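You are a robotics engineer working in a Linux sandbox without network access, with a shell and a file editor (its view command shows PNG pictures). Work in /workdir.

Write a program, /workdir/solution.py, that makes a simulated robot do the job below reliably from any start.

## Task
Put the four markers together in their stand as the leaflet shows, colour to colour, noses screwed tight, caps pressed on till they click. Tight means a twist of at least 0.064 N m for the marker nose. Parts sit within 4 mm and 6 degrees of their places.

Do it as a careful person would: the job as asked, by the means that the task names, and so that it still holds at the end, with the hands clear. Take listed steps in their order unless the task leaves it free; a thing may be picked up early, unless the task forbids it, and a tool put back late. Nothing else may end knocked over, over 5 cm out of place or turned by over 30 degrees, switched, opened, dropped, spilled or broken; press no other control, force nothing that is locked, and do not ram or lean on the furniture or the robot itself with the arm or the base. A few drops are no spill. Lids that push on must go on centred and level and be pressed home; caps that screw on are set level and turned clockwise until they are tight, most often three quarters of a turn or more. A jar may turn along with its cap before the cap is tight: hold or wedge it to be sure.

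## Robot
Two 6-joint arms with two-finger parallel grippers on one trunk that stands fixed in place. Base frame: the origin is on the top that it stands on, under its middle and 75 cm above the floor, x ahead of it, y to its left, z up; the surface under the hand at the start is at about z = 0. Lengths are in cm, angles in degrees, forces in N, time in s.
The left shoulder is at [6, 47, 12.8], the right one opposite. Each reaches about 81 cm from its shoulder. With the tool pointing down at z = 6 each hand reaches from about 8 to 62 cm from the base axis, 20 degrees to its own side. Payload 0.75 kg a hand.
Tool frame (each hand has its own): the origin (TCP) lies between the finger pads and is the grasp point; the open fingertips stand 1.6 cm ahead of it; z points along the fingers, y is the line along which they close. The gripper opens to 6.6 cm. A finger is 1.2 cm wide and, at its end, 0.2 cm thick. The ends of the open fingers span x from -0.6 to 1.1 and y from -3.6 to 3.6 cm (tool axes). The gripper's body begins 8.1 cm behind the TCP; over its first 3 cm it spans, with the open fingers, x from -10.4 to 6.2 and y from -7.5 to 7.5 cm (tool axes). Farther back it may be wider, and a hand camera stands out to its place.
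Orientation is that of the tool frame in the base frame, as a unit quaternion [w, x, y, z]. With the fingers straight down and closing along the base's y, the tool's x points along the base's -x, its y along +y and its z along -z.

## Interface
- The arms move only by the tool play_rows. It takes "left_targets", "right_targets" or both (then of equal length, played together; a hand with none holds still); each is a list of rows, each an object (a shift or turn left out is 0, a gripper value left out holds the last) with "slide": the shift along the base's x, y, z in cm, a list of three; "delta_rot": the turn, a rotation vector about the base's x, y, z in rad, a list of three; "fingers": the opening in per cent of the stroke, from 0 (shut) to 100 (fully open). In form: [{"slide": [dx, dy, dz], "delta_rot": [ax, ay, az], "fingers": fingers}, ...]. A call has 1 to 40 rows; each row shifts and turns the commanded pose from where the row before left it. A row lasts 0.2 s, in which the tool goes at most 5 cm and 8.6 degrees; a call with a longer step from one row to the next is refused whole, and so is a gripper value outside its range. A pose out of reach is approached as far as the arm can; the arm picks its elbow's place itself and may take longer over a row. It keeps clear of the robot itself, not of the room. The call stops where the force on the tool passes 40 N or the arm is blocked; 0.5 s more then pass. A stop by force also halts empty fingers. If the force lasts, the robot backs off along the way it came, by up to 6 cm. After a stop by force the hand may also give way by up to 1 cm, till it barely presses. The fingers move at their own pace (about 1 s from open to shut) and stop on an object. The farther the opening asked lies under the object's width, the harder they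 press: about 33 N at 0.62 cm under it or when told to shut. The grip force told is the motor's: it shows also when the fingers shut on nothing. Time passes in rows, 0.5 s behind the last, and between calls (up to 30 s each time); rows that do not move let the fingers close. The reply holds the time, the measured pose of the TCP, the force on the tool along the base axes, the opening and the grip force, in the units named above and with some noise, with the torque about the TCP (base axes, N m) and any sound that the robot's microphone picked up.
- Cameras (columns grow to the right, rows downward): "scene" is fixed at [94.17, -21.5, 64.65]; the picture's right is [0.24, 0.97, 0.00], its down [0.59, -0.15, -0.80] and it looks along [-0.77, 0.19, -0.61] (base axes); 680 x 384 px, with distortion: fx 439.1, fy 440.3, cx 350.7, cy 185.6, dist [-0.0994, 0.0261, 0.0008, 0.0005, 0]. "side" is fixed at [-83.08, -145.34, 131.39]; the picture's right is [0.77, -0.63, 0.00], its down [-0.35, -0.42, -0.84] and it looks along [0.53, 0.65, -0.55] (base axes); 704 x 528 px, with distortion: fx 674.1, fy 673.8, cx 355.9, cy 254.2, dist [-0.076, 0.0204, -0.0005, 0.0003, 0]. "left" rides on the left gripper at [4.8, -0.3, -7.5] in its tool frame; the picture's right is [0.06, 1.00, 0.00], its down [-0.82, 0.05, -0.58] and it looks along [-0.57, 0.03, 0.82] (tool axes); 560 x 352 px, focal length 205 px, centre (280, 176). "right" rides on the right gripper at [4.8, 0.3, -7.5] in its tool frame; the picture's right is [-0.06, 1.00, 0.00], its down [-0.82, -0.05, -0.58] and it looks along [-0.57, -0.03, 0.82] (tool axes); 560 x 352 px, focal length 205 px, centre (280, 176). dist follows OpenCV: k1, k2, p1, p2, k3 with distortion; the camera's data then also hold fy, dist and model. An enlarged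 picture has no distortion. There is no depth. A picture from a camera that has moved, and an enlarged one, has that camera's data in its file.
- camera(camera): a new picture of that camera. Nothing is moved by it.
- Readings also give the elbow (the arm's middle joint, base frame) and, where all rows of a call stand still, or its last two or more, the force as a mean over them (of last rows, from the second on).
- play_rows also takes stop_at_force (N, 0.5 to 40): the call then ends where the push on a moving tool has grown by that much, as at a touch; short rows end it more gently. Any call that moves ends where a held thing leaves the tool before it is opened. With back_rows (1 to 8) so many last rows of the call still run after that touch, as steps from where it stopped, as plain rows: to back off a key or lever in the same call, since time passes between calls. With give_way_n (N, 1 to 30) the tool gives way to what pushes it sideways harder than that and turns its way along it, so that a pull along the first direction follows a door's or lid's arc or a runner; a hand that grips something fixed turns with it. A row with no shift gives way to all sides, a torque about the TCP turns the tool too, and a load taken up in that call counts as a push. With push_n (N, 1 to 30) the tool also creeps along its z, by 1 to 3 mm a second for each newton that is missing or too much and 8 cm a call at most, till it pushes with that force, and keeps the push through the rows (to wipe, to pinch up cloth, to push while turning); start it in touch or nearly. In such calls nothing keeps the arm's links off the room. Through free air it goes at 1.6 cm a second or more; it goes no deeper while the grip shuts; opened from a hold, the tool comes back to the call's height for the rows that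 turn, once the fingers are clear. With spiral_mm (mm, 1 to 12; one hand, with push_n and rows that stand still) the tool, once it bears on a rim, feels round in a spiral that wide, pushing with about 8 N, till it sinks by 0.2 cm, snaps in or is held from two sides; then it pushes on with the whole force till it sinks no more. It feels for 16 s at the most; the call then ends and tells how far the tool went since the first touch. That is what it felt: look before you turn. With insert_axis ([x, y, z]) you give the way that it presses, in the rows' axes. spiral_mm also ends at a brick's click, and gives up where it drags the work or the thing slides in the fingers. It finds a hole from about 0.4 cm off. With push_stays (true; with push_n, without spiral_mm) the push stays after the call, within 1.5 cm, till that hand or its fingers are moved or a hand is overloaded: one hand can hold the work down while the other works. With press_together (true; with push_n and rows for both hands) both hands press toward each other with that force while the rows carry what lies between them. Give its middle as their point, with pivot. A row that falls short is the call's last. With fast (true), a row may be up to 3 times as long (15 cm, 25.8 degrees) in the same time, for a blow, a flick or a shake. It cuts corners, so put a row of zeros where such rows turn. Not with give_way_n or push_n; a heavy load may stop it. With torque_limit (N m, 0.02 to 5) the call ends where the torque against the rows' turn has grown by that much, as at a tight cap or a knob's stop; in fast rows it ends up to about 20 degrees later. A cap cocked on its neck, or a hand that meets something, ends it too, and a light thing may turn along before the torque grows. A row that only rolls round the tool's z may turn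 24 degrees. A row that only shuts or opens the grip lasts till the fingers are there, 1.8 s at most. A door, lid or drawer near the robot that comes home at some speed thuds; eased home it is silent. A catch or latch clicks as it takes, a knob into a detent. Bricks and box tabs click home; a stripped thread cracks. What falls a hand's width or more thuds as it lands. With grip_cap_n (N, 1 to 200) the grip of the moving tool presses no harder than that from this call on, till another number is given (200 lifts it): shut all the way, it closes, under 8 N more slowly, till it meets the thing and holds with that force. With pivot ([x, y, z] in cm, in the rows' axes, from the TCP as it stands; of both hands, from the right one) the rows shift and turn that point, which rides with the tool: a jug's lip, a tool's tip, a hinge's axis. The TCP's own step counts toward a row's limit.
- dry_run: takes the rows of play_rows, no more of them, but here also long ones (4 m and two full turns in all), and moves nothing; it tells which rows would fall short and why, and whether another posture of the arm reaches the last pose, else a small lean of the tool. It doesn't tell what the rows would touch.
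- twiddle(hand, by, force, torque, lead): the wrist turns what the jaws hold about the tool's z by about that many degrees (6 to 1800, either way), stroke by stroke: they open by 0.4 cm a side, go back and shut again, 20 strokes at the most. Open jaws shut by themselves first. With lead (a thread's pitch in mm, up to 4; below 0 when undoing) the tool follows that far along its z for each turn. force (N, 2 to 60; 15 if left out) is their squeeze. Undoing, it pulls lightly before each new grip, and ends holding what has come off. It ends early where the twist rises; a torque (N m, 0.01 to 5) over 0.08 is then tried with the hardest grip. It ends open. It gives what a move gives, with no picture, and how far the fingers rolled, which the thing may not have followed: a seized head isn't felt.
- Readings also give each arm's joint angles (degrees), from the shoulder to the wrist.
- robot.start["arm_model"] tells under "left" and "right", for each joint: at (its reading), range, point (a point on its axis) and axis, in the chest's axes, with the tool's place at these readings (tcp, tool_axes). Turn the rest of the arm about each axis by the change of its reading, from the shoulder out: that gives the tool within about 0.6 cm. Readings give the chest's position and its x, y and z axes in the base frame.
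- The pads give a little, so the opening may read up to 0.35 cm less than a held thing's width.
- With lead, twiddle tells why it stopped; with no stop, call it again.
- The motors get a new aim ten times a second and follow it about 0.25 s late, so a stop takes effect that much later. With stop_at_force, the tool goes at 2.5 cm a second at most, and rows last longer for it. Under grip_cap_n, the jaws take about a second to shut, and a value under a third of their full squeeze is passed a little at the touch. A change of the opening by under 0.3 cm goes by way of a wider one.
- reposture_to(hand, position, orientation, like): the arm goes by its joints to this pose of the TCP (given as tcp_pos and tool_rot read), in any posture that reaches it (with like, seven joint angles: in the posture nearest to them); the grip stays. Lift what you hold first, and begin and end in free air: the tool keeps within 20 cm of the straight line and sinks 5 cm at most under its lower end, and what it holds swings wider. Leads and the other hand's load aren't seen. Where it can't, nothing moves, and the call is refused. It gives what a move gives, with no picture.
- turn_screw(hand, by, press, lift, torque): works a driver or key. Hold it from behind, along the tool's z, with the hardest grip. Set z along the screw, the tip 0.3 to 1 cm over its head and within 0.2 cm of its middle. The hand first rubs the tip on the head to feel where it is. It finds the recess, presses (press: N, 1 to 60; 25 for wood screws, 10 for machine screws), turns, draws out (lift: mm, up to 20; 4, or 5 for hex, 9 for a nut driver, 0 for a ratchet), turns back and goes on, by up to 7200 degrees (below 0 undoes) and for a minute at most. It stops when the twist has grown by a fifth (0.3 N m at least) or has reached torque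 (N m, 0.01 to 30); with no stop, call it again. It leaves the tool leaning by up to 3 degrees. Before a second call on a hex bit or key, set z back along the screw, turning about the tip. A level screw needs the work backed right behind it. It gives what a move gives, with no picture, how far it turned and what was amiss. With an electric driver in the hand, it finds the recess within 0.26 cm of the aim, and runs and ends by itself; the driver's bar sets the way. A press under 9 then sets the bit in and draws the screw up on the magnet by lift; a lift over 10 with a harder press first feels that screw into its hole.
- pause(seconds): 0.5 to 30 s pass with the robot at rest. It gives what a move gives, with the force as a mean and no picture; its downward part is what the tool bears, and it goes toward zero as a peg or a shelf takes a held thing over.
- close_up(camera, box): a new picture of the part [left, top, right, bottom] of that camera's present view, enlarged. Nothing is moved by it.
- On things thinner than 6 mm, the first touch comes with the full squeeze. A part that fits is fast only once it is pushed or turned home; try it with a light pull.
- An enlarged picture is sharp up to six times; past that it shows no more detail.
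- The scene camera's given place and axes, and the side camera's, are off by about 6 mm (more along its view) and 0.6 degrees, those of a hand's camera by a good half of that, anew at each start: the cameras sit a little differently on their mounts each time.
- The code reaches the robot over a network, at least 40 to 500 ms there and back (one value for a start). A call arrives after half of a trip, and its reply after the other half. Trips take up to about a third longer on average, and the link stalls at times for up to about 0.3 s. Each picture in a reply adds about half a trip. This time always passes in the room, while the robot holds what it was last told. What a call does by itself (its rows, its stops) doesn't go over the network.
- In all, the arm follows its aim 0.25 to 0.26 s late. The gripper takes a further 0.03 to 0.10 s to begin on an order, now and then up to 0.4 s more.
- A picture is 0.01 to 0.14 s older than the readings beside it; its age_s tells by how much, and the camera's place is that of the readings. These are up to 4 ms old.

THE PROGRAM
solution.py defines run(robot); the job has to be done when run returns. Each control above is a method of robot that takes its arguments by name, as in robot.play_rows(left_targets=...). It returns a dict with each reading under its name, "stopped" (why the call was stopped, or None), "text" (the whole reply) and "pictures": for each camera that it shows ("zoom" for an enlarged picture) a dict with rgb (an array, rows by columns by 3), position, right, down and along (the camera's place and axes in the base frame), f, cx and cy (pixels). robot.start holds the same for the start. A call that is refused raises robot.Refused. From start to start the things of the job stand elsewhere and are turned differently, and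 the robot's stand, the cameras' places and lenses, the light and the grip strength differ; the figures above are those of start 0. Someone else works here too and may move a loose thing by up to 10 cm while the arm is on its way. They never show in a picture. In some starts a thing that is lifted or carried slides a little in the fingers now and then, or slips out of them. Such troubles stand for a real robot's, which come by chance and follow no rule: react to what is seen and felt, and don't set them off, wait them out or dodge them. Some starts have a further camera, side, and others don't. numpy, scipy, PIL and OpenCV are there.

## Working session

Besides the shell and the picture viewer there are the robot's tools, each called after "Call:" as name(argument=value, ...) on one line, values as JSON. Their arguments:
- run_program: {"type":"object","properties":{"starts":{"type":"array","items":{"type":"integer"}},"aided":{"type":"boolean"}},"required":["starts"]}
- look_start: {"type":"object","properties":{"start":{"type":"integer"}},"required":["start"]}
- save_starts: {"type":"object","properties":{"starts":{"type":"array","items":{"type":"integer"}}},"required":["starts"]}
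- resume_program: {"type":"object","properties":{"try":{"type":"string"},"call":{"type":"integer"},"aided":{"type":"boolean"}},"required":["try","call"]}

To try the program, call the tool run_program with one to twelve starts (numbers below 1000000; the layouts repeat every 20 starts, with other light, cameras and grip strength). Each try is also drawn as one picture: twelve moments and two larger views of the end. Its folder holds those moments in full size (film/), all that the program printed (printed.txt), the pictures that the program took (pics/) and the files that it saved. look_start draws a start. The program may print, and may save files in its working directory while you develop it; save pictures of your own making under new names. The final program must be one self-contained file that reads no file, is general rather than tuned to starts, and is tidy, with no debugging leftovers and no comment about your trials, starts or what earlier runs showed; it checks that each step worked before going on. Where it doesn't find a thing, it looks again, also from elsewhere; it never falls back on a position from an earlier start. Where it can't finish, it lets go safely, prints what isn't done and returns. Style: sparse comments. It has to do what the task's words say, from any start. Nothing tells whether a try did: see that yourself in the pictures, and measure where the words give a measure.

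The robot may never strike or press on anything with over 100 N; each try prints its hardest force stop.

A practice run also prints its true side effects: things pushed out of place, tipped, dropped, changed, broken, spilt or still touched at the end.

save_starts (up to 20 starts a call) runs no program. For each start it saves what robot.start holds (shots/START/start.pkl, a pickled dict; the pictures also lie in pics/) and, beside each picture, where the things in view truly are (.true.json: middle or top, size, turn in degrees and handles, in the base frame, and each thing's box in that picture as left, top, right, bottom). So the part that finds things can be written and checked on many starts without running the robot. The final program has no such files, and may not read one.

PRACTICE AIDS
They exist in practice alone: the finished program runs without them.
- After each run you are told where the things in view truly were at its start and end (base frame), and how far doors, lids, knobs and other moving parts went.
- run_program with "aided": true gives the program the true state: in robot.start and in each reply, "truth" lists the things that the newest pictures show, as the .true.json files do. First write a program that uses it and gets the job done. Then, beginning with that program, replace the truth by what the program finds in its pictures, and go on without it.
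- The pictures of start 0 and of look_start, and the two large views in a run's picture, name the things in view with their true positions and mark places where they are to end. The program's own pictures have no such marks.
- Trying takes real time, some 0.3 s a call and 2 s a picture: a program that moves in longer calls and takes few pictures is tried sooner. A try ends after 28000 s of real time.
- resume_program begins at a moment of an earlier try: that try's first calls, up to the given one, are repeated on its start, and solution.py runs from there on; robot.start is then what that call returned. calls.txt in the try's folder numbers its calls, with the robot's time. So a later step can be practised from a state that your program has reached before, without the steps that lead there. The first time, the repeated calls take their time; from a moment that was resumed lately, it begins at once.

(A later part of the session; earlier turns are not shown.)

View /workdir/tmp/m.png

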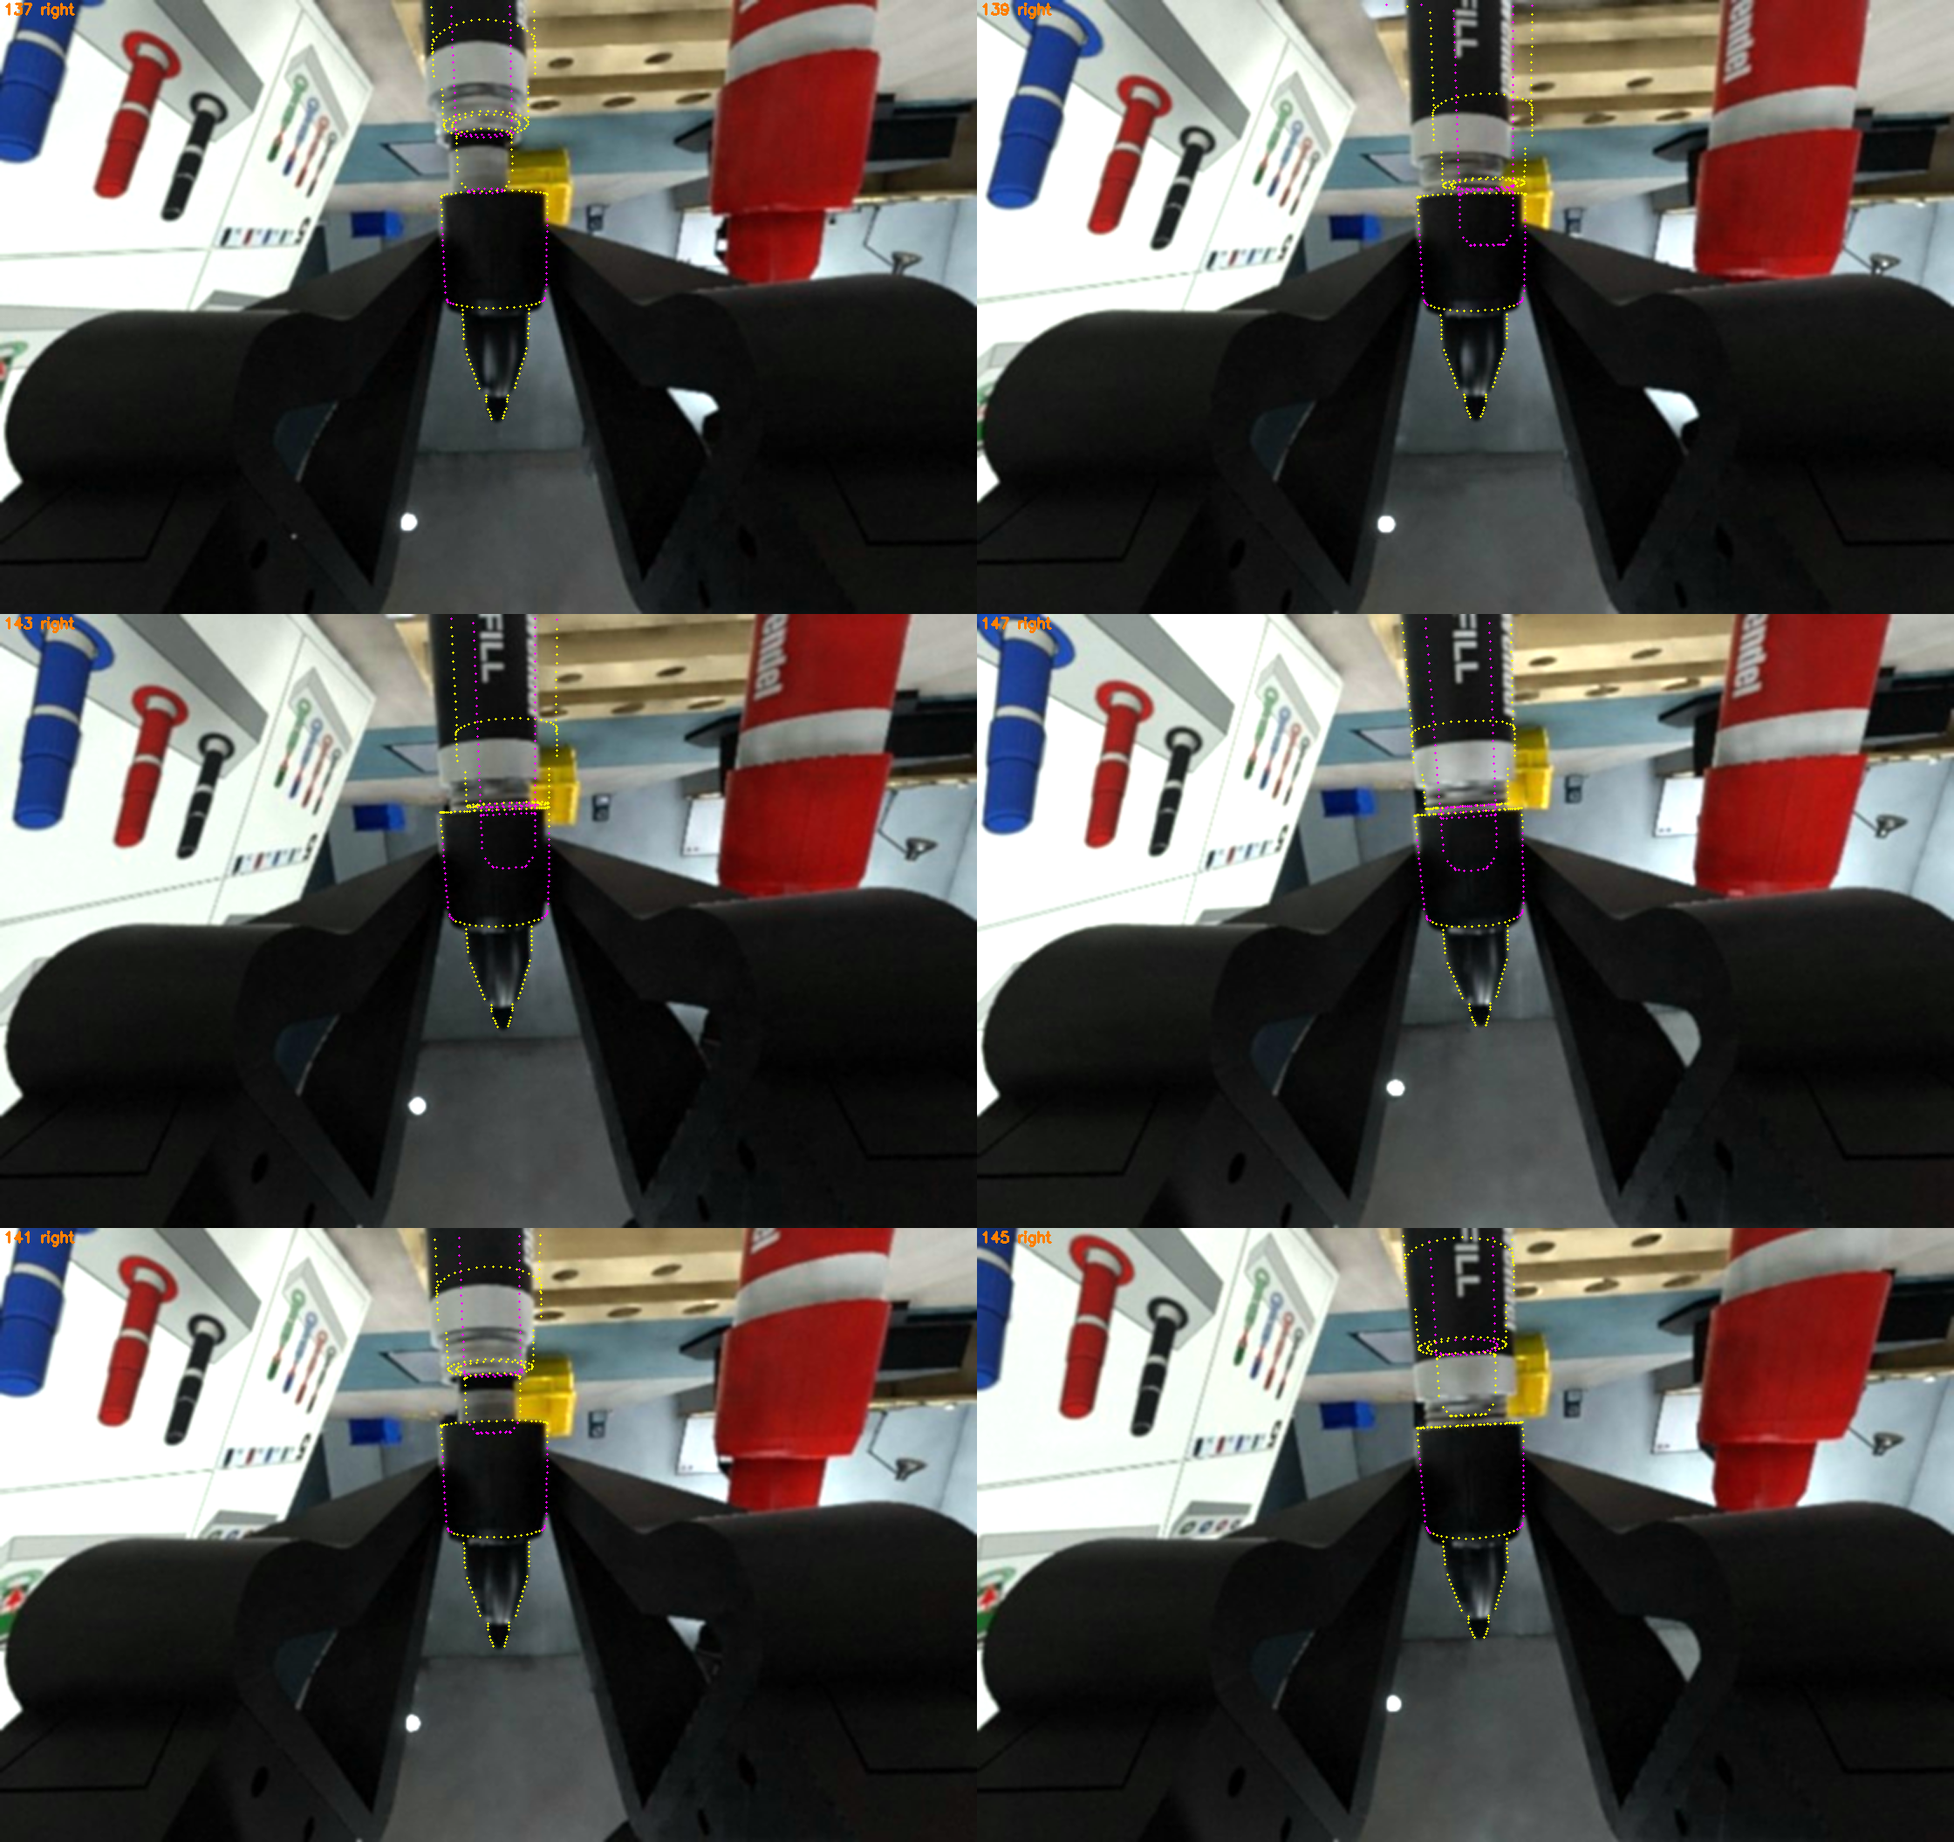

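```bash
cd /workdir/tmp; timeout 100 python3 lg.py 28:509 138 140 144 148 142 146 g2; grep -n "stand \[" ../runs/028_start509/notes.txt | awk '$2>1250 && $2<1320' | head -0; awk '$1>=1250 && $1<=1320' ../runs/028_start509/notes.txt | grep "  stand\|guesses" | cut -c1-150
```

```text
1254.5 #745 p134   stand [0.98] [50] [ 0.05  0.23 -0.  ] [0. 0.]
1254.5 #745 p134   guesses [0.59 0.59] [ 0.   -0.01 -0.  ]
1261.0 #750 p136   stand [1.] [49] [-0.    0.01 -0.  ] [0. 0.]
1261.0 #750 p136   guesses [0.58 0.57] [-0.01 -0.09 -0.01]
1265.9 #754 p138   stand [0.99] [67] [-0.14 -0.1   0.  ] [0. 0.]
1265.9 #754 p138   guesses [0.52 0.59] [-0.02 -0.15 -0.02]
1278.1 #764 p140   stand [0.99] [68] [ 0.03 -0.05  0.  ] [0. 0.]
1278.1 #764 p140   guesses [0.56 0.55] [0. 0. 0.]
1282.3 #768 p142   stand [0.97] [68] [0. 0. 0.] [0. 0.]
1282.3 #768 p142   guesses [0.6  0.61] [0. 0. 0.]
1296.4 #779 p144   stand [0.99] [68] [-0.01  0.02 -0.  ] [0.   0.15]
1296.4 #779 p144   guesses [0.52 0.35] [0.02 0.19 0.21]
1304.8 #785 p146   stand [0.88] [64] [ 0.22 -0.21  0.  ] [0. 0.]
1304.8 #785 p146   guesses [0.6  0.61] [0.01 0.02 0.  ]
1316.5 #795 p148   stand [0.89] [63] [-0.01 -0.04  0.  ] [0. 0.]
1316.5 #795 p148   guesses [0.65 0.52] [ 0.06 -0.02  0.13]
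```

View /workdir/tmp/m.png

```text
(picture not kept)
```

```bash
cd /workdir; cat src/j_survey.py; cat exp/log.py
```

```text
# ---------------------------------------------------------------- surveying the table

# Tool poses from which the right hand overlooks the table (x, y, z, heading, lean); the left one mirrors them.
OVERVIEW = np.array([(25, -44, 27, 5, 10), (30, -40, 25, 75, 15), (40, -24, 26, 10, 15), (28, -27, 26, -5, 10),
                     (17, -22, 27, 10, 10), (22, -24, 26, 145, 0)])
UNKNOWN = Box([30, 0, 0], np.eye(3), [20, 45, 12])


class Surveyor(Planner):
    def __init__(self, robot):
        super().__init__(robot)
        self.tables = {}                        # the table's colour in each camera
        self.backdrop = None

    def tour(self, arm, poses):
        """Pictures from those of the poses that the hand can get to."""
        views = []
        for x, y, z, yaw, lean in poses:
            try:
                self.go(arm, arm.solve([x, y, z], attitude(yaw * DEG, lean * DEG)), 6.6)
            except Trouble:
                continue
            views.append(self.look(arm.side))
        self.park(arm)
        return views

    def overview(self, arm, jitter=0.0):
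        poses = OVERVIEW + jitter * self.random.uniform(-1, 1, OVERVIEW.shape) * [8, 10, 0, 60, 10]
        return list(poses * [1, arm.chain.sign, 1, arm.chain.sign, 1])

    def around_stand(self, arm):
        out = arm.radial(self.stand.o)
        for turn, short, z in ((60, 7, 19), (0, 10, 17), (-60, 7, 19)):
            yaw = out + turn * arm.chain.sign * DEG
            p = self.stand.o + level(out) * min(-short, 46 - arm.reach(self.stand.o)) - 2 * level(yaw)
            yield p[0], p[1], z, yaw / DEG, 0

    def glances(self):
        """Pictures in which to look for the stand, the handiest first."""
        yield self.look("scene", np.array([33.0, -4, 0]), 85)
        yield self.look("scene", np.array([25.0, 2, 0]), 45)
        if "side" in self.robot.start["pictures"]:
            yield self.look("side", np.array([25.0, 2, 0]), 55)
        for arm in self.arms.values():
            yield from self.tour(arm, self.overview(arm))

    def first_survey(self):
        """Finds the stand, calibrates both arms on it, and finds everything else."""
        self.keep_out = [UNKNOWN]
        for arm in self.arms.values():
            self.park(arm)
        for glance in self.glances():
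            self.stand = find_stand(glance, FIXTURES)
            if self.stand is None:
                continue
            views = [view for arm in self.arms.values() for view in self.tour(arm, self.overview(arm) + list(self.around_stand(arm)))]
            for spread in (8, 1):
                sightings = calibrate(self.arms, self.stand, list(filter(None, (sight_stand(view, self.stand, spread) for view in views))))
                for view in views:
                    view.update()
            if min(sum(sighting[0].camera == side for sighting in sightings) for side in SIDES) >= 3:
                return self.survey(views)
            for arm in self.arms.values():
                arm.cal = np.zeros(18)
        raise Trouble("the stand was not found")

    def survey(self, views=(), doubted=None):
        """Finds the stand, the furniture and all loose parts anew; looks from elsewhere while something is missing."""
        views = list(views)
        self.keep_out = [UNKNOWN]
        for jitter in (0, 1, 1):
            if jitter or not views:
                views = views[-10:]
                for arm in self.arms.values():
                    views += [] if arm.load else self.tour(arm, self.overview(arm, jitter))
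            scene = self.look("scene", np.array([33.0, -4, 0]), 85)
            if views and self.locate_stand(views, scene) and self.take_stock([scene] + views, doubted):
                break
        self.keep_out = []

    def locate_stand(self, views, scene):
        old = self.stand
        guesses = itertools.chain([copy.copy(old)], (find_stand(view, FIXTURES) for view in [scene] + views))
        for guess in filter(None, guesses):
            if guess.R[:, 0] @ old.R[:, 0] < 0:
                guess = Stand(guess.o + 2 * Stand.ASIDE * guess.R[:, 1], heading(-guess.R[:, 0]))
            self.stand, guess.colours = guess, old.colours
            self.square_up()
            share = refine([(view, None) for view in views], [(guess, ON_TABLE)], (10, 7, 5, 3, 3), self.screens())[0][0]
            note("stand", guess.o, heading(guess.R[:, 0]) / DEG, share)  #D
            self.stand = guess if share > 0.55 else old
            self.square_up()
            if self.stand is guess:
                refine([(scene, stiffness(0.8, 0.8))], [(guess, None)], (6, 4, 3, 2, 2), self.screens())
                return True
        return False

    def screens(self):
        return FIXTURES + [self.parts[key] for key in self.fitted]

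    def votes(self, view, skip=()):
        things = [self.easel, self.stand] + FIXTURES + list(self.parts.values())
        return Votes(view, self.tables[view.camera], [thing for thing in things if thing not in skip], self.backdrop)

    def near_votes(self, view):
        """Votes for a part over the stand, in front of whatever else there is."""
        return Votes(view, self.tables[view.camera], [self.stand] + list(self.parts.values()))

    def missing(self):
        held = [arm.load.key for arm in self.arms.values() if arm.load]
        return [key for key in itertools.product(KINDS, COLOURS) if key not in self.parts and key not in held]

    def confirm(self, votes, parts):
        """Takes those of the missing parts to be where they were last seen, against which the votes do not speak."""
        for part in parts:
            pro, contra = tally(votes, [part])
            if part.key in self.missing() and contra.sum() <= 0.4 * pro.sum():
                self.parts[part.key] = part
                for vote in votes:
                    vote.explain(part.hull(0.3), part.colour)

    def take_stock(self, views, doubted=None):
        """Finds furniture and loose parts in the views; False if a part is missing."""
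        screens = self.screens() + [self.stand]
        if not self.tables:
            spots = table_grid(2, 0, (10, -38), (44, 14)).reshape(-1, 3)
            for camera in ("scene",) + SIDES:
                shown = [view.sample(view.project(spots[view.sees(spots, screens)])) for view in views if view.camera == camera]
                self.tables[camera] = np.median(np.vstack(shown), 0)
            self.stand.colours = ring_colours(views, self.tables, self.stand)
        grid, top = mosaic(views, self.tables, Board.TOP, screens)
        self.easel = find_easel(grid, top, views, screens) or self.easel
        boards = find_boards(grid, top)
        self.boards = boards if len(boards) >= len(self.boards) else self.boards
        self.backdrop = find_backdrop(grid, top)
        before = [self.parts.pop(key) for key in list(self.parts) if key not in self.fitted]
        votes = [self.votes(view) for view in views]
        for rack in (board for board in self.boards if board.rails and any(key[0] in KINDS[:2] for key in self.missing())):
            self.parts.update({part.key: part for part in find_in_rack(votes, rack) if part.key in self.missing()})
        self.confirm(votes, [part for part in before if part.key != doubted])
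        for colour in COLOURS:
            kinds = [kind for kind, other in self.missing() if other == colour]
            for part in find_loose(votes, colour, kinds, self.boards) if kinds else []:
                self.parts[part.key] = part
        self.confirm(votes, before)
        note("stock", self.easel.o, [b.middle for b in self.boards], self.missing(), [(str(p), p.middle.round(1).tolist()) for p in self.parts.values() if p not in before and (before or not p.upright)])  #D
        return not self.missing()

import pickle, time, traceback
np.set_printoptions(precision=2, suppress=True, linewidth=250)
DEV=dict(job=None,clock=0,calls=0,log=[],lines=[],truth=None)
def note(*a):
    DEV['lines'].append('%6.1f #%d p%d '%(DEV['clock'],DEV['calls'],len(DEV['log'])-1)+' '.join(map(str,a)))
    if a[0]=='TROUBLE':
        DEV['troubles']=DEV.get('troubles',0)+1
        if DEV['troubles']>MAX_TROUBLES: raise RuntimeError('dev cap')
MAX_TROUBLES=10
def watch(job): DEV['job']=job
def _state(j):
    st=j.stand
    return dict(arms={k:dict(q=a.q.copy(),width=a.width,cal=a.cal.copy(),load=a.load and (a.load.kind,a.load.colour,a.load.o.copy(),a.load.axis.copy())) for k,a in j.arms.items()},
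        stand=st and (st.o.copy(),heading(st.R[:,0]),list(st.colours)),parts=[(*k,v.o.copy(),v.axis.copy()) for k,v in j.parts.items()],fitted=set(j.fitted),
        easel=(j.easel.o.copy(),heading(j.easel.R[:,0])),boards=[(b.middle,heading(b.R[:,0]),b.rails) for b in j.boards],tables=j.tables,backdrop=j.backdrop)
class Spy:
    def __init__(s, robot): s.r=robot; s.start=robot.start; s.Refused=robot.Refused
    def play_rows(s, **k):
        DEV['calls']+=1;r=s.r.play_rows(**k); DEV['clock']=r['clock']
        h=[l for l in r['text'].split('\n') if 'heard' in l or 'out of reach' in l]
        if h or r['stopped'] and not('stop_at_force' in k or 'torque_limit' in k): note('    !',h,r['stopped'])
        if DEV.get('watch') is not None and r.get('truth'):
            x=_rel_of(r['truth'],DEV['watch'])
            if x and x!=DEV.get('last'): DEV['last']=x;note('      rel',x)
        return r
    def keep(s, r, cam, name):
        DEV['calls']+=1;p=dict(r['pictures'][name]); p['rgb']=cv2.imencode('.jpg',p['rgb'],[cv2.IMWRITE_JPEG_QUALITY,93])[1]
        DEV['log'].append(dict(cam=cam,pic=p,clock=DEV['clock'],call=DEV['calls'],truth=r.get('truth'),**_state(DEV['job'])))
        return r
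    def camera(s, camera): return s.keep(s.r.camera(camera=camera), camera, camera)
    def close_up(s, camera, box): return s.keep(s.r.close_up(camera=camera, box=box), camera, 'zoom')
_look=Room.look
def _look2(self,*a,**k):
    v=_look(self,*a,**k);v.entry=DEV['log'][-1];return v
Room.look=_look2
_refine=refine
def refine(views,bodies,reaches,others=(),shifts=()):
    r=_refine(views,bodies,reaches,others,shifts)
    for v,_ in views:
        if hasattr(v,'entry'): v.entry['fit']=(v.C.copy(),v.R.copy(),[(b.kind,b.colour,b.o.copy(),b.axis.copy()) for b,_ in bodies if isinstance(b,Part)],DEV['job'].stand and (DEV['job'].stand.o.copy(),heading(DEV['job'].stand.R[:,0])))
    return r
_run=run
def run(robot):
    t0=time.time()
    try: _run(Spy(robot))
    except Exception: note(traceback.format_exc());print(traceback.format_exc()[-600:])
    finally:
        print('clock %.0f cpu %.0f real %.0f pics %d'%(DEV['clock'],time.process_time(),time.time()-t0,len(DEV['log'])))
        open('notes.txt','w').write('\n'.join(DEV['lines'])+'\n')
        st=dict(robot.start);st['pictures']={k:{**p,'rgb':np.zeros(p['rgb'].shape,np.uint8)} for k,p in st['pictures'].items()}
        pickle.dump((st,DEV['log']),open('log.pkl','wb'))
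```

```bash
cd /workdir; cat src/f_find.py
```

```text
# ---------------------------------------------------------------- finding things by their colours

STEP = 0.4


def mosaic(views, tables, z, things):
    """The table from above: the median over the views, relative to the table's own colour."""
    grid = table_grid(STEP, z)
    P = grid.reshape(-1, 3)
    layers = np.full((len(views), len(P), 3), np.inf, np.float32)
    for layer, view in zip(layers, views):
        seen = view.sees(P, things)
        layer[seen] = view.sample(view.project(P[seen])) / tables[view.camera]
    layers.sort(0)
    n, i = np.isfinite(layers[..., 0]).sum(0), np.arange(len(P))
    median = (layers[np.maximum(n - 1, 0) // 2, i] + layers[np.minimum(n // 2, len(views) - 1), i]) / 2
    return grid, np.where(n[:, None] > 0, median, np.float32(1)).reshape(grid.shape)


def find_rectangle(grid, image, size, yaws, open_side=False):
    """Contrast, middle and yaw of the rectangle that is brightest against its surroundings."""
    n = int((np.hypot(*size) / 2 + 2.5) / STEP)
    cells = np.dstack(np.meshgrid(np.arange(-n, n + 1), np.arange(-n, n + 1))) * STEP
    best = -np.inf, None, None
    for yaw in yaws:
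        local = cells @ rot_z(yaw)[:2, :2]
        out = (np.abs(local) - np.array(size) / 2).max(-1)
        inner = np.clip(0.5 - out / STEP, 0, 1)
        frame = (1 - inner) * (out < 1.5) * ((local[..., 0] < size[0] / 2) | (not open_side))
        inner *= out > -3
        response = cv2.filter2D(image, -1, np.float32(inner / inner.sum() - frame / frame.sum()), borderType=cv2.BORDER_REPLICATE)
        if response.max() > best[0]:
            best = response.max(), grid.reshape(-1, 3)[response.argmax()], yaw
    return best


def find_easel(grid, top, views, things):
    pale = np.clip(np.log(top.min(-1) + 0.01), 0, 0.3)
    contrast, at, yaw = find_rectangle(grid, pale, (3, 42), np.arange(-50, 51, 1.5) * DEG, open_side=True)
    easel = Easel(at - 1.5 * level(yaw), yaw)
    share = refine([(v, None) for v in views], [(easel, ON_TABLE)], (10, 7, 5, 3, 3), things)[0][0]
    return easel if contrast > 0.05 and share > 0.3 else None


def find_boards(grid, top):
    """The rack, which is the darker of the two, and the peg board."""
    wood = np.clip((np.log((top[..., 1] + 0.05) / (top[..., 2] + 0.05)) - 0.05) / 0.1, 0, 1)
    wood *= (top[..., 0] > top[..., 1]) & (top[..., 2] > 0.4)
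    found = []
    for _ in range(2):
        contrast, at, yaw = find_rectangle(grid, wood, Board.SIZE, np.arange(-90, 90, 2) * DEG)
        if contrast > 0.3:
            on = Board(at, yaw, False).distance(grid) < 0.3
            found.append((np.median(top[on]), at, yaw))
            wood[on] = 0
    found.sort(key=lambda board: board[0])
    return [Board(at, yaw, rails=k < len(found) - 1 or shade < 0.9) for k, (shade, at, yaw) in enumerate(found)]


def find_backdrop(grid, top):
    """For each of the COLOURS, where the table's surroundings are of that colour themselves."""
    wide = cv2.morphologyEx(np.uint8(tints(top) > 0.15), cv2.MORPH_OPEN, np.ones((13, 13), np.uint8))
    return cv2.dilate(wide, np.ones((9, 9), np.uint8))


class Votes:
    """For each pixel of a view and each of the COLOURS, how much it speaks for or against a part being there."""

    def __init__(self, view, table, things=(), backdrop=None):
        self.view = view
        tint = cv2.morphologyEx(tints(view.img / np.float32(table)), cv2.MORPH_CLOSE, np.ones((3, 3), np.uint8))
        rays = view.rays(np.dstack(np.meshgrid(*(np.arange(1.5, n + 2, 4) for n in view.size))))
        Q = view.C + rays.reshape(-1, 3) * (view.C[2] / np.maximum(-rays[..., 2:], 0.02)).reshape(-1, 1)
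        stands = [thing for thing in things if isinstance(thing, Stand)]
        bare = view.sees(Q, [thing for thing in things if thing not in stands and not isinstance(thing, Part)], margin=-4)
        plain = np.repeat(bare[:, None], 4, 1)
        if backdrop is not None:
            cell = np.round((Q[:, :2] - table_grid(STEP)[0, 0, :2]) / STEP).astype(int)
            on = np.all((cell >= 0) & (cell < backdrop.shape[1::-1]), 1)
            plain[on] &= backdrop[cell[on, 1], cell[on, 0]] == 0
            plain &= on[:, None]
            bare &= on
            for stand in stands:
                bare &= ~stand.blocks(view.C, Q)
        for stand in stands:
            on_top = stand.distance(view.C + (Q - view.C) * (1 - stand.TOP / view.C[2])) < 0.01
            plain[:, 3] &= on_top | ~stand.blocks(view.C, Q, 0.8)

        def full(mask):
            mask = cv2.resize(np.uint8(mask.reshape(*rays.shape[:2], -1)), None, fx=4, fy=4, interpolation=cv2.INTER_NEAREST)
            return np.atleast_3d(cv2.erode(mask, np.ones((5, 5), np.uint8)))[:view.size[1], :view.size[0]]

        votes = tint * full(plain) - (1 - np.minimum(tint.sum(-1, keepdims=True), 1)) * full(bare)
        self.maps = dict(zip(COLOURS, np.ascontiguousarray(np.int16(100 * votes).transpose(2, 0, 1))))
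        for stand in stands:
            for colour, ring in zip(stand.colours, stand.rings(Stand.RING + 0.3, 16)):
                self.explain(ring, colour, "black")
        for part in things:
            if isinstance(part, Part):
                self.explain(part.hull(0.25), part.colour)

    def explain(self, hull, *colours):
        """A known thing's colours speak for no other part, and it may hide any."""
        cover = self.view.cover(hull)
        for colour, votes in self.maps.items():
            votes[cover] = (np.minimum if colour in colours else np.maximum)(votes[cover], 0)

    def at(self, P, colour):
        uv = self.view.project(P)
        return self.view.sample(uv, self.maps[colour]) * self.view.inside(uv, 0) / 100


def tally(votes, poses):
    """For poses of one part: the votes for and against it in each view, in cm2 of its outline."""
    P, A = poses[0].skin(0.5)
    o, R = np.array([p.o for p in poses]), np.array([p.R.T for p in poses])
    P, A = o[:, None] + P @ R, A @ R
    pro, contra = np.zeros((2, len(votes), len(poses)))
    for k, vote in enumerate(votes):
        value = np.maximum((A @ unit(vote.view.C - P.mean(1))[..., None])[..., 0], 0)
        value[value > 0] *= vote.at(P[value > 0], poses[0].colour)
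        pro[k], contra[k] = np.maximum(value, 0).sum(1), np.maximum(-value, 0).sum(1)
    return pro, contra * poses[0].shape["plain"]


def judge(votes, part):
    """Support for the part's pose, counting its best view by half, and the share of the votes that agree."""
    pro, contra = tally(votes, [part])
    return (pro - contra).sum() - 0.5 * (pro - contra).max(initial=0), pro.sum() / max((pro + contra).sum(), 1e-6)


def likeliest(votes, poses):
    pro, contra = tally(votes, poses)
    return int((pro - contra).sum(0).argmax())


def place_part(votes, part, spot, floor, yaws=None):
    """The best of the part's resting poses about the spot: standing, or lying toward about one of the yaws."""
    def pose(x, y, yaw):
        xy = np.array([x, y])
        return part.standing(xy, floor) if yaws is None else part.lying(xy, yaw, floor)

    def best(options):
        return options[likeliest(votes, [pose(*option) for option in options])]

    votes = [vote for vote in votes if np.abs(vote.at(spot + 2 * circle(6), part.colour)).max() > 0]
    x = np.r_[spot[:2], 0]
    if yaws is not None:
        x = best([np.r_[spot[:2] + t * part.length * level(yaw)[:2], yaw] for yaw in yaws for t in (0, -0.25, 0.25)])
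    for step in (0.5, 0.5, 0.25, 0.25, 0.12, 0.06):
        turns = [0] if yaws is None else np.array([0, -2, 2]) * step / part.length
        x = best([x + d for d in itertools.product((0, -step, step), (0, -step, step), turns)])
    return pose(*x)


def peaks(votes, colour, z, count):
    grid = table_grid(STEP, z)
    total = cv2.GaussianBlur(sum(np.maximum(vote.at(grid, colour), -0.5) for vote in votes), (0, 0), 0.8)
    tops = (total >= cv2.dilate(total, np.ones((9, 9), np.uint8))) & (total > 0.6)
    return list(grid[tops][np.argsort(-total[tops])[:count]])


def find_in_rack(votes, rack):
    """The barrels and cartridges that stand in the rack, each kind in a row of its own."""
    shifts = np.array(list(itertools.product(np.arange(-0.9, 1, 0.3), np.arange(-0.6, 0.7, 0.3), [0]))) @ rack.R.T
    orders = np.array(list(itertools.permutations(range(4))))
    best = -np.inf, []
    for kinds in itertools.permutations(KINDS[:2]):
        scores = np.zeros((2, 4, 4, len(shifts)))
        for row, slot, colour in np.ndindex(2, 4, 4):
            part = Part(kinds[row], COLOURS[colour])
            pro, contra = tally(votes, [part.moved(rack.slots[row, slot] + shift) for shift in shifts])
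            scores[row, slot, colour] = (pro - 0.5 * contra).sum(0)
        totals = np.maximum(scores, 0)[:, range(4), orders].sum(2)
        k = totals.max(1).sum(0).argmax()
        parts = [Part(kinds[row], COLOURS[colour], rack.slots[row, slot] + shifts[k])
                 for row in range(2) for slot, colour in enumerate(orders[totals[row, :, k].argmax()])]
        best = max(best, (totals.max(1).sum(0)[k], parts), key=lambda option: option[0])
    found = []
    for part in sorted(best[1], key=lambda part: -judge(votes, part)[1]):
        score, share = judge(votes, part)
        note("  rack", part, "%.1f %.2f" % (score, share))  #D
        if score > 2 and share > 0.5:
            found.append(part)
            for vote in votes:
                vote.explain(part.hull(0.4), part.colour)
    return found


def floors(boards, spot):
    """The heights of what a part near the spot may rest on."""
    out = min([board.distance(spot * [1, 1, 0]) for board in boards], default=9)
    return [0.0] * int(out > -0.7) + [Board.TOP] * int(out < 0.7)


def find_loose(votes, colour, kinds, boards):
    """Parts of these kinds and this colour, standing or lying about, as far as the votes show them."""
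    options, found = [], []
    for kind, spot in itertools.product(kinds, peaks(votes, colour, 1.5, len(kinds) + 2)):
        for floor, yaws in itertools.product(floors(boards, spot), (None, np.arange(0, 360, 20) * DEG)):
            options.append(place_part(votes, Part(kind, colour), spot, floor, yaws))
    for part in (Part(kind, colour) for kind in kinds):
        for spot in peaks(votes, colour, 6, 3) if part.tall else []:
            options += [place_part(votes, part, spot, floor) for floor in floors(boards, spot)]
    while options:
        ranked = [(*judge(votes, part), part) for part in options]
        ranked = [(score * (0.5 if part.tall else 1), part) for score, share, part in ranked if score > 3 and share > 0.62]
        if not ranked:
            break
        part = max(ranked, key=lambda option: option[0])[1]
        found.append(part)
        options = [other for other in options if other.kind != part.kind]
        for vote in votes:
            vote.explain(part.hull(0.3), colour)
    return found


def match_held(votes, part, p, R):
    """The held part where the votes put it: it may have slid in the fingers or swung about the pinch."""
    pinch, ahead = p + R @ PINCH, np.cross(R[:, 1], part.axis)

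    def pose(down, forth, swing):
        turn = rot(R[:, 1] * swing / part.length)
        return part.moved(pinch + turn @ (part.o - pinch + down * part.axis + forth * ahead), turn @ part.axis)

    x = np.zeros(3)
    for step in (0.5, 0.5, 0.5, 0.25, 0.25, 0.12):
        options = x + np.array(list(itertools.product((0, -step, step), (0, -step / 2, step / 2), (0, -step, step))))
        pro, contra = tally(votes, [pose(*option) for option in options])
        x = options[((pro - contra).sum(0) - np.abs(options) @ [0.4, 0.6, 0.4]).argmax()]
    return pose(*x)


def hollowness(view, cap, things):
    """How much darker the cap's foot end is than its side, and how well the view shows that end."""
    disc = cap.o + np.vstack([r * circle(12) for r in (0.25, 0.5, 0.7)]) @ cap.R.T
    toward = unit(view.C - cap.middle)
    around = circle(24) @ cap.R.T
    side = (cap.at(np.array([1.0, 2.0, 3.0]))[:, None] + cap.radius * around[around @ toward > 0.1]).reshape(-1, 3)
    facing = -toward @ cap.axis
    if facing < 0.3 or len(side) == 0 or view.sees(np.vstack([disc, side]), things).mean() < 0.9:
        return 0.0, 0.0
    end, wall = (np.median(view.sample(view.project(P)).max(-1)) for P in (disc, side))
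    return float(np.log((wall + 3) / (end + 3))), float(facing)


def ring_colours(views, tables, stand):
    shown = np.zeros((4, 4))
    for view in views:
        for k, ring in enumerate(stand.rings(1.8, 16)):
            seen = view.sees(ring, FIXTURES)
            shown[k] += tints(view.sample(view.project(ring[seen]))[None] / np.float32(tables[view.camera]))[0].sum(0)
    return [COLOURS[k] for k in max(itertools.permutations(range(4)), key=lambda order: shown[range(4), order].sum())]
```

```bash
cd /workdir/tmp; cat > st1.py <<'E'
import re,glob,sys,numpy as np
rows=[]
for f in sorted(sum([glob.glob('/workdir/runs/%03d_*/notes.txt'%int(r)) for r in sys.argv[1:]],[])):
    cur=None;lean=None
    for l in open(f):
        m=re.search(r' pick (\w+ \w+) .* lean (-?\d+)',l)
        if m: lean=int(m[2])
        m=re.search(r'p(\d+) insert (\w+ \w+)',l)
        if m: cur=dict(run=f.split('/')[3],name=m[2],lean=lean,al=[],p=m[1],enter=0,t0=float(l.split()[0]));rows.append(cur)
        m=re.search(r'p(\d+) +align \[([^\]]*)\].*miss \[([^\]]*)\]',l)
        if m and cur: cur['al'].append((int(m[1]),[float(x) for x in m[2].split()],[float(x) for x in m[3].split()]))
for r in rows:
    a=r['al']
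    if not a: continue
    n=len(a);s0=min(x[1][0] for x in a);sb=min([x[1][2] for x in a if len(x[1])>2],default=1)
    if r['lean']>45 or s0<0.62 or sb<0.6 or n>5: print(r['run'],r['name'],'lean',r['lean'],'n',n,'p',[x[0] for x in a][:6],'held',[x[1][0] for x in a][:6],'barrel',[x[1][2] for x in a if len(x[1])>2][:6], 'z',a[-1][2][2])
print(len(rows))
E
python3 st1.py 25 28 | cut -c1-220; cat e8.py | head -40
```

```text
025_start403 red cap lean 66 n 2 p [118, 120] held [0.96, 0.91] barrel [0.87, 0.88] z 1.45
025_start404 blue nose lean 66 n 3 p [109, 111, 113] held [0.78, 0.68, 0.82] barrel [0.88, 0.83, 0.91] z -0.21
025_start406 blue nose lean 66 n 3 p [84, 86, 88] held [0.77, 0.78, 0.77] barrel [0.87, 0.75, 0.82] z -0.21
025_start408 black cap lean 52 n 2 p [114, 116] held [0.9, 0.9] barrel [0.93, 0.95] z 1.51
025_start409 black nose lean 40 n 4 p [72, 74, 76, 78] held [0.57, 0.71, 0.82, 0.78] barrel [0.77, 0.83, 0.86, 0.87] z -0.2
025_start412 green nose lean 52 n 3 p [100, 102, 104] held [0.79, 0.81, 0.8] barrel [0.9, 0.86, 0.81] z -0.18
025_start416 black nose lean 15 n 4 p [132, 134, 136, 138] held [0.69, 0.61, 0.6, 0.6] barrel [0.86, 0.88, 0.83, 0.83] z -0.27
025_start418 blue cap lean 66 n 2 p [124, 126] held [0.92, 0.91] barrel [0.95, 0.97] z 1.38
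028_start500 green cartridge lean 66 n 2 p [144, 146] held [0.87, 0.9] barrel [0.82, 0.82] z 2.07
028_start500 red cap lean 52 n 2 p [216, 218] held [0.9, 0.88] barrel [0.98, 0.97] z 1.4
028_start502 black nose lean 0 n 6 p [113, 115, 117, 119, 121, 123] held [0.6, 0.81, 0.75, 0.78, 0.81, 0.72] barrel [0.87, 0.81, 0.84, 0.88, 0.85, 0.82] z -0.23
028_start503 red cap lean 66 n 2 p [135, 137] held [0.96, 0.94] barrel [0.89, 0.85] z 1.14
028_start503 green cap lean 52 n 2 p [164, 166] held [0.9, 0.94] barrel [0.96, 0.94] z 1.31
028_start504 blue nose lean 66 n 3 p [162, 164, 166] held [0.81, 0.76, 0.77] barrel [0.9, 0.88, 0.91] z -0.18
028_start505 blue barrel lean 66 n 2 p [50, 52] held [0.89, 0.92] barrel [] z 1.47
028_start505 red nose lean 66 n 3 p [111, 113, 115] held [0.85, 0.8, 0.81] barrel [0.81, 0.85, 0.92] z -0.19
028_start507 green cartridge lean 52 n 6 p [50, 52, 54, 56, 58, 60] held [0.95, 0.96, 0.95, 0.99, 0.97, 0.94] barrel [0.81, 0.79, 0.79, 0.84, 0.81, 0.83] z 1.51
028_start509 black nose lean 66 n 21 p [134, 136, 138, 140, 142, 144] held [0.67, 0.58, 0.59, 0.57, 0.64, 0.58] barrel [0.8, 0.75, 0.64, 0.5, 0.62, 0.53] z 0.14
028_start510 green cartridge lean 52 n 2 p [61, 63] held [0.93, 0.94] barrel [0.92, 0.89] z 1.34
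028_start510 green cap lean 52 n 2 p [143, 145] held [0.89, 0.82] barrel [0.88, 0.87] z 1.52
028_start511 black nose lean 66 n 3 p [88, 90, 92] held [0.82, 0.79, 0.78] barrel [0.91, 0.91, 0.92] z -0.22
028_start514 red barrel lean 66 n 3 p [43, 45, 47] held [0.85, 0.9, 0.89] barrel [] z 1.43
028_start514 black nose lean 66 n 6 p [87, 89, 91, 93, 95, 97] held [0.55, 0.63, 0.84, 0.57, 0.55, 0.73] barrel [0.84, 0.73, 0.85, 0.61, 0.67, 0.87] z -0.14
028_start514 green nose lean 66 n 3 p [129, 131, 133] held [0.76, 0.79, 0.77] barrel [0.87, 0.84, 0.78] z -0.18
028_start514 blue cap lean 66 n 2 p [170, 172] held [0.96, 0.95] barrel [0.0, 0.0] z 1.48
028_start518 blue cap lean 66 n 2 p [194, 196] held [0.91, 0.85] barrel [0.96, 0.96] z 1.44
394
from lg import *
import re,dev
OUT=[]
def note(*a): OUT.append(a)
dev.note=note
rs=dev.ring_shift
rng=np.random.default_rng(0)
res=[]
for r in sys.argv[2:]:
    start,log=load(r);L=open('/workdir/runs/%03d_start%s/notes.txt'%(int(r.split(':')[0]),r.split(':')[1])).read().split('\n')
    idx=[]
    for a,b in zip(L,L[1:]+['']):
        m=re.search(r' p(\d+)   stand \[([0-9.]+)',a)
        if m: idx.append((int(m[1]),2 if 'guesses' in b else 1,float(m[2])))
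    for i,n,old in idx:
        if old>0.86 and rng.random()>float(sys.argv[1]): continue
        row=[]
        for mode,off in (('old',0),('new',0),('old',1.0),('new',1.0)):
            e=log[i];j=state(start,e);vs=[view(j,log[k]) for k in range(i-n+1,i+1)]
            held=[a.held() for a in j.arms.values() if a.load]
            if off:
                g=np.random.default_rng(i);a=g.uniform(0,6.28);vs[-1].C=vs[-1].C+off*vs[-1].R@[np.cos(a),np.sin(a),g.normal(0,.4)]
            dev.ring_shift=rs if mode=='new' else lambda *a:np.zeros(3)
            try: j.follow_stand(vs,held)
            except Trouble: pass
            row.append(OUT[-1][1][0])
            if mode=='new' and not off: sh=OUT[-1][4].max()
        res.append(row+[sh])
        if row[1]<0.86 or row[1]<row[0]-.03 or row[3]<0.8: print(r,i,n,old,np.round(row,2),round(sh,2))
res=np.array(res);print(len(res),(res[:,:4]<0.8).mean(0),np.percentile(res[:,4],[50,90,99]))
```

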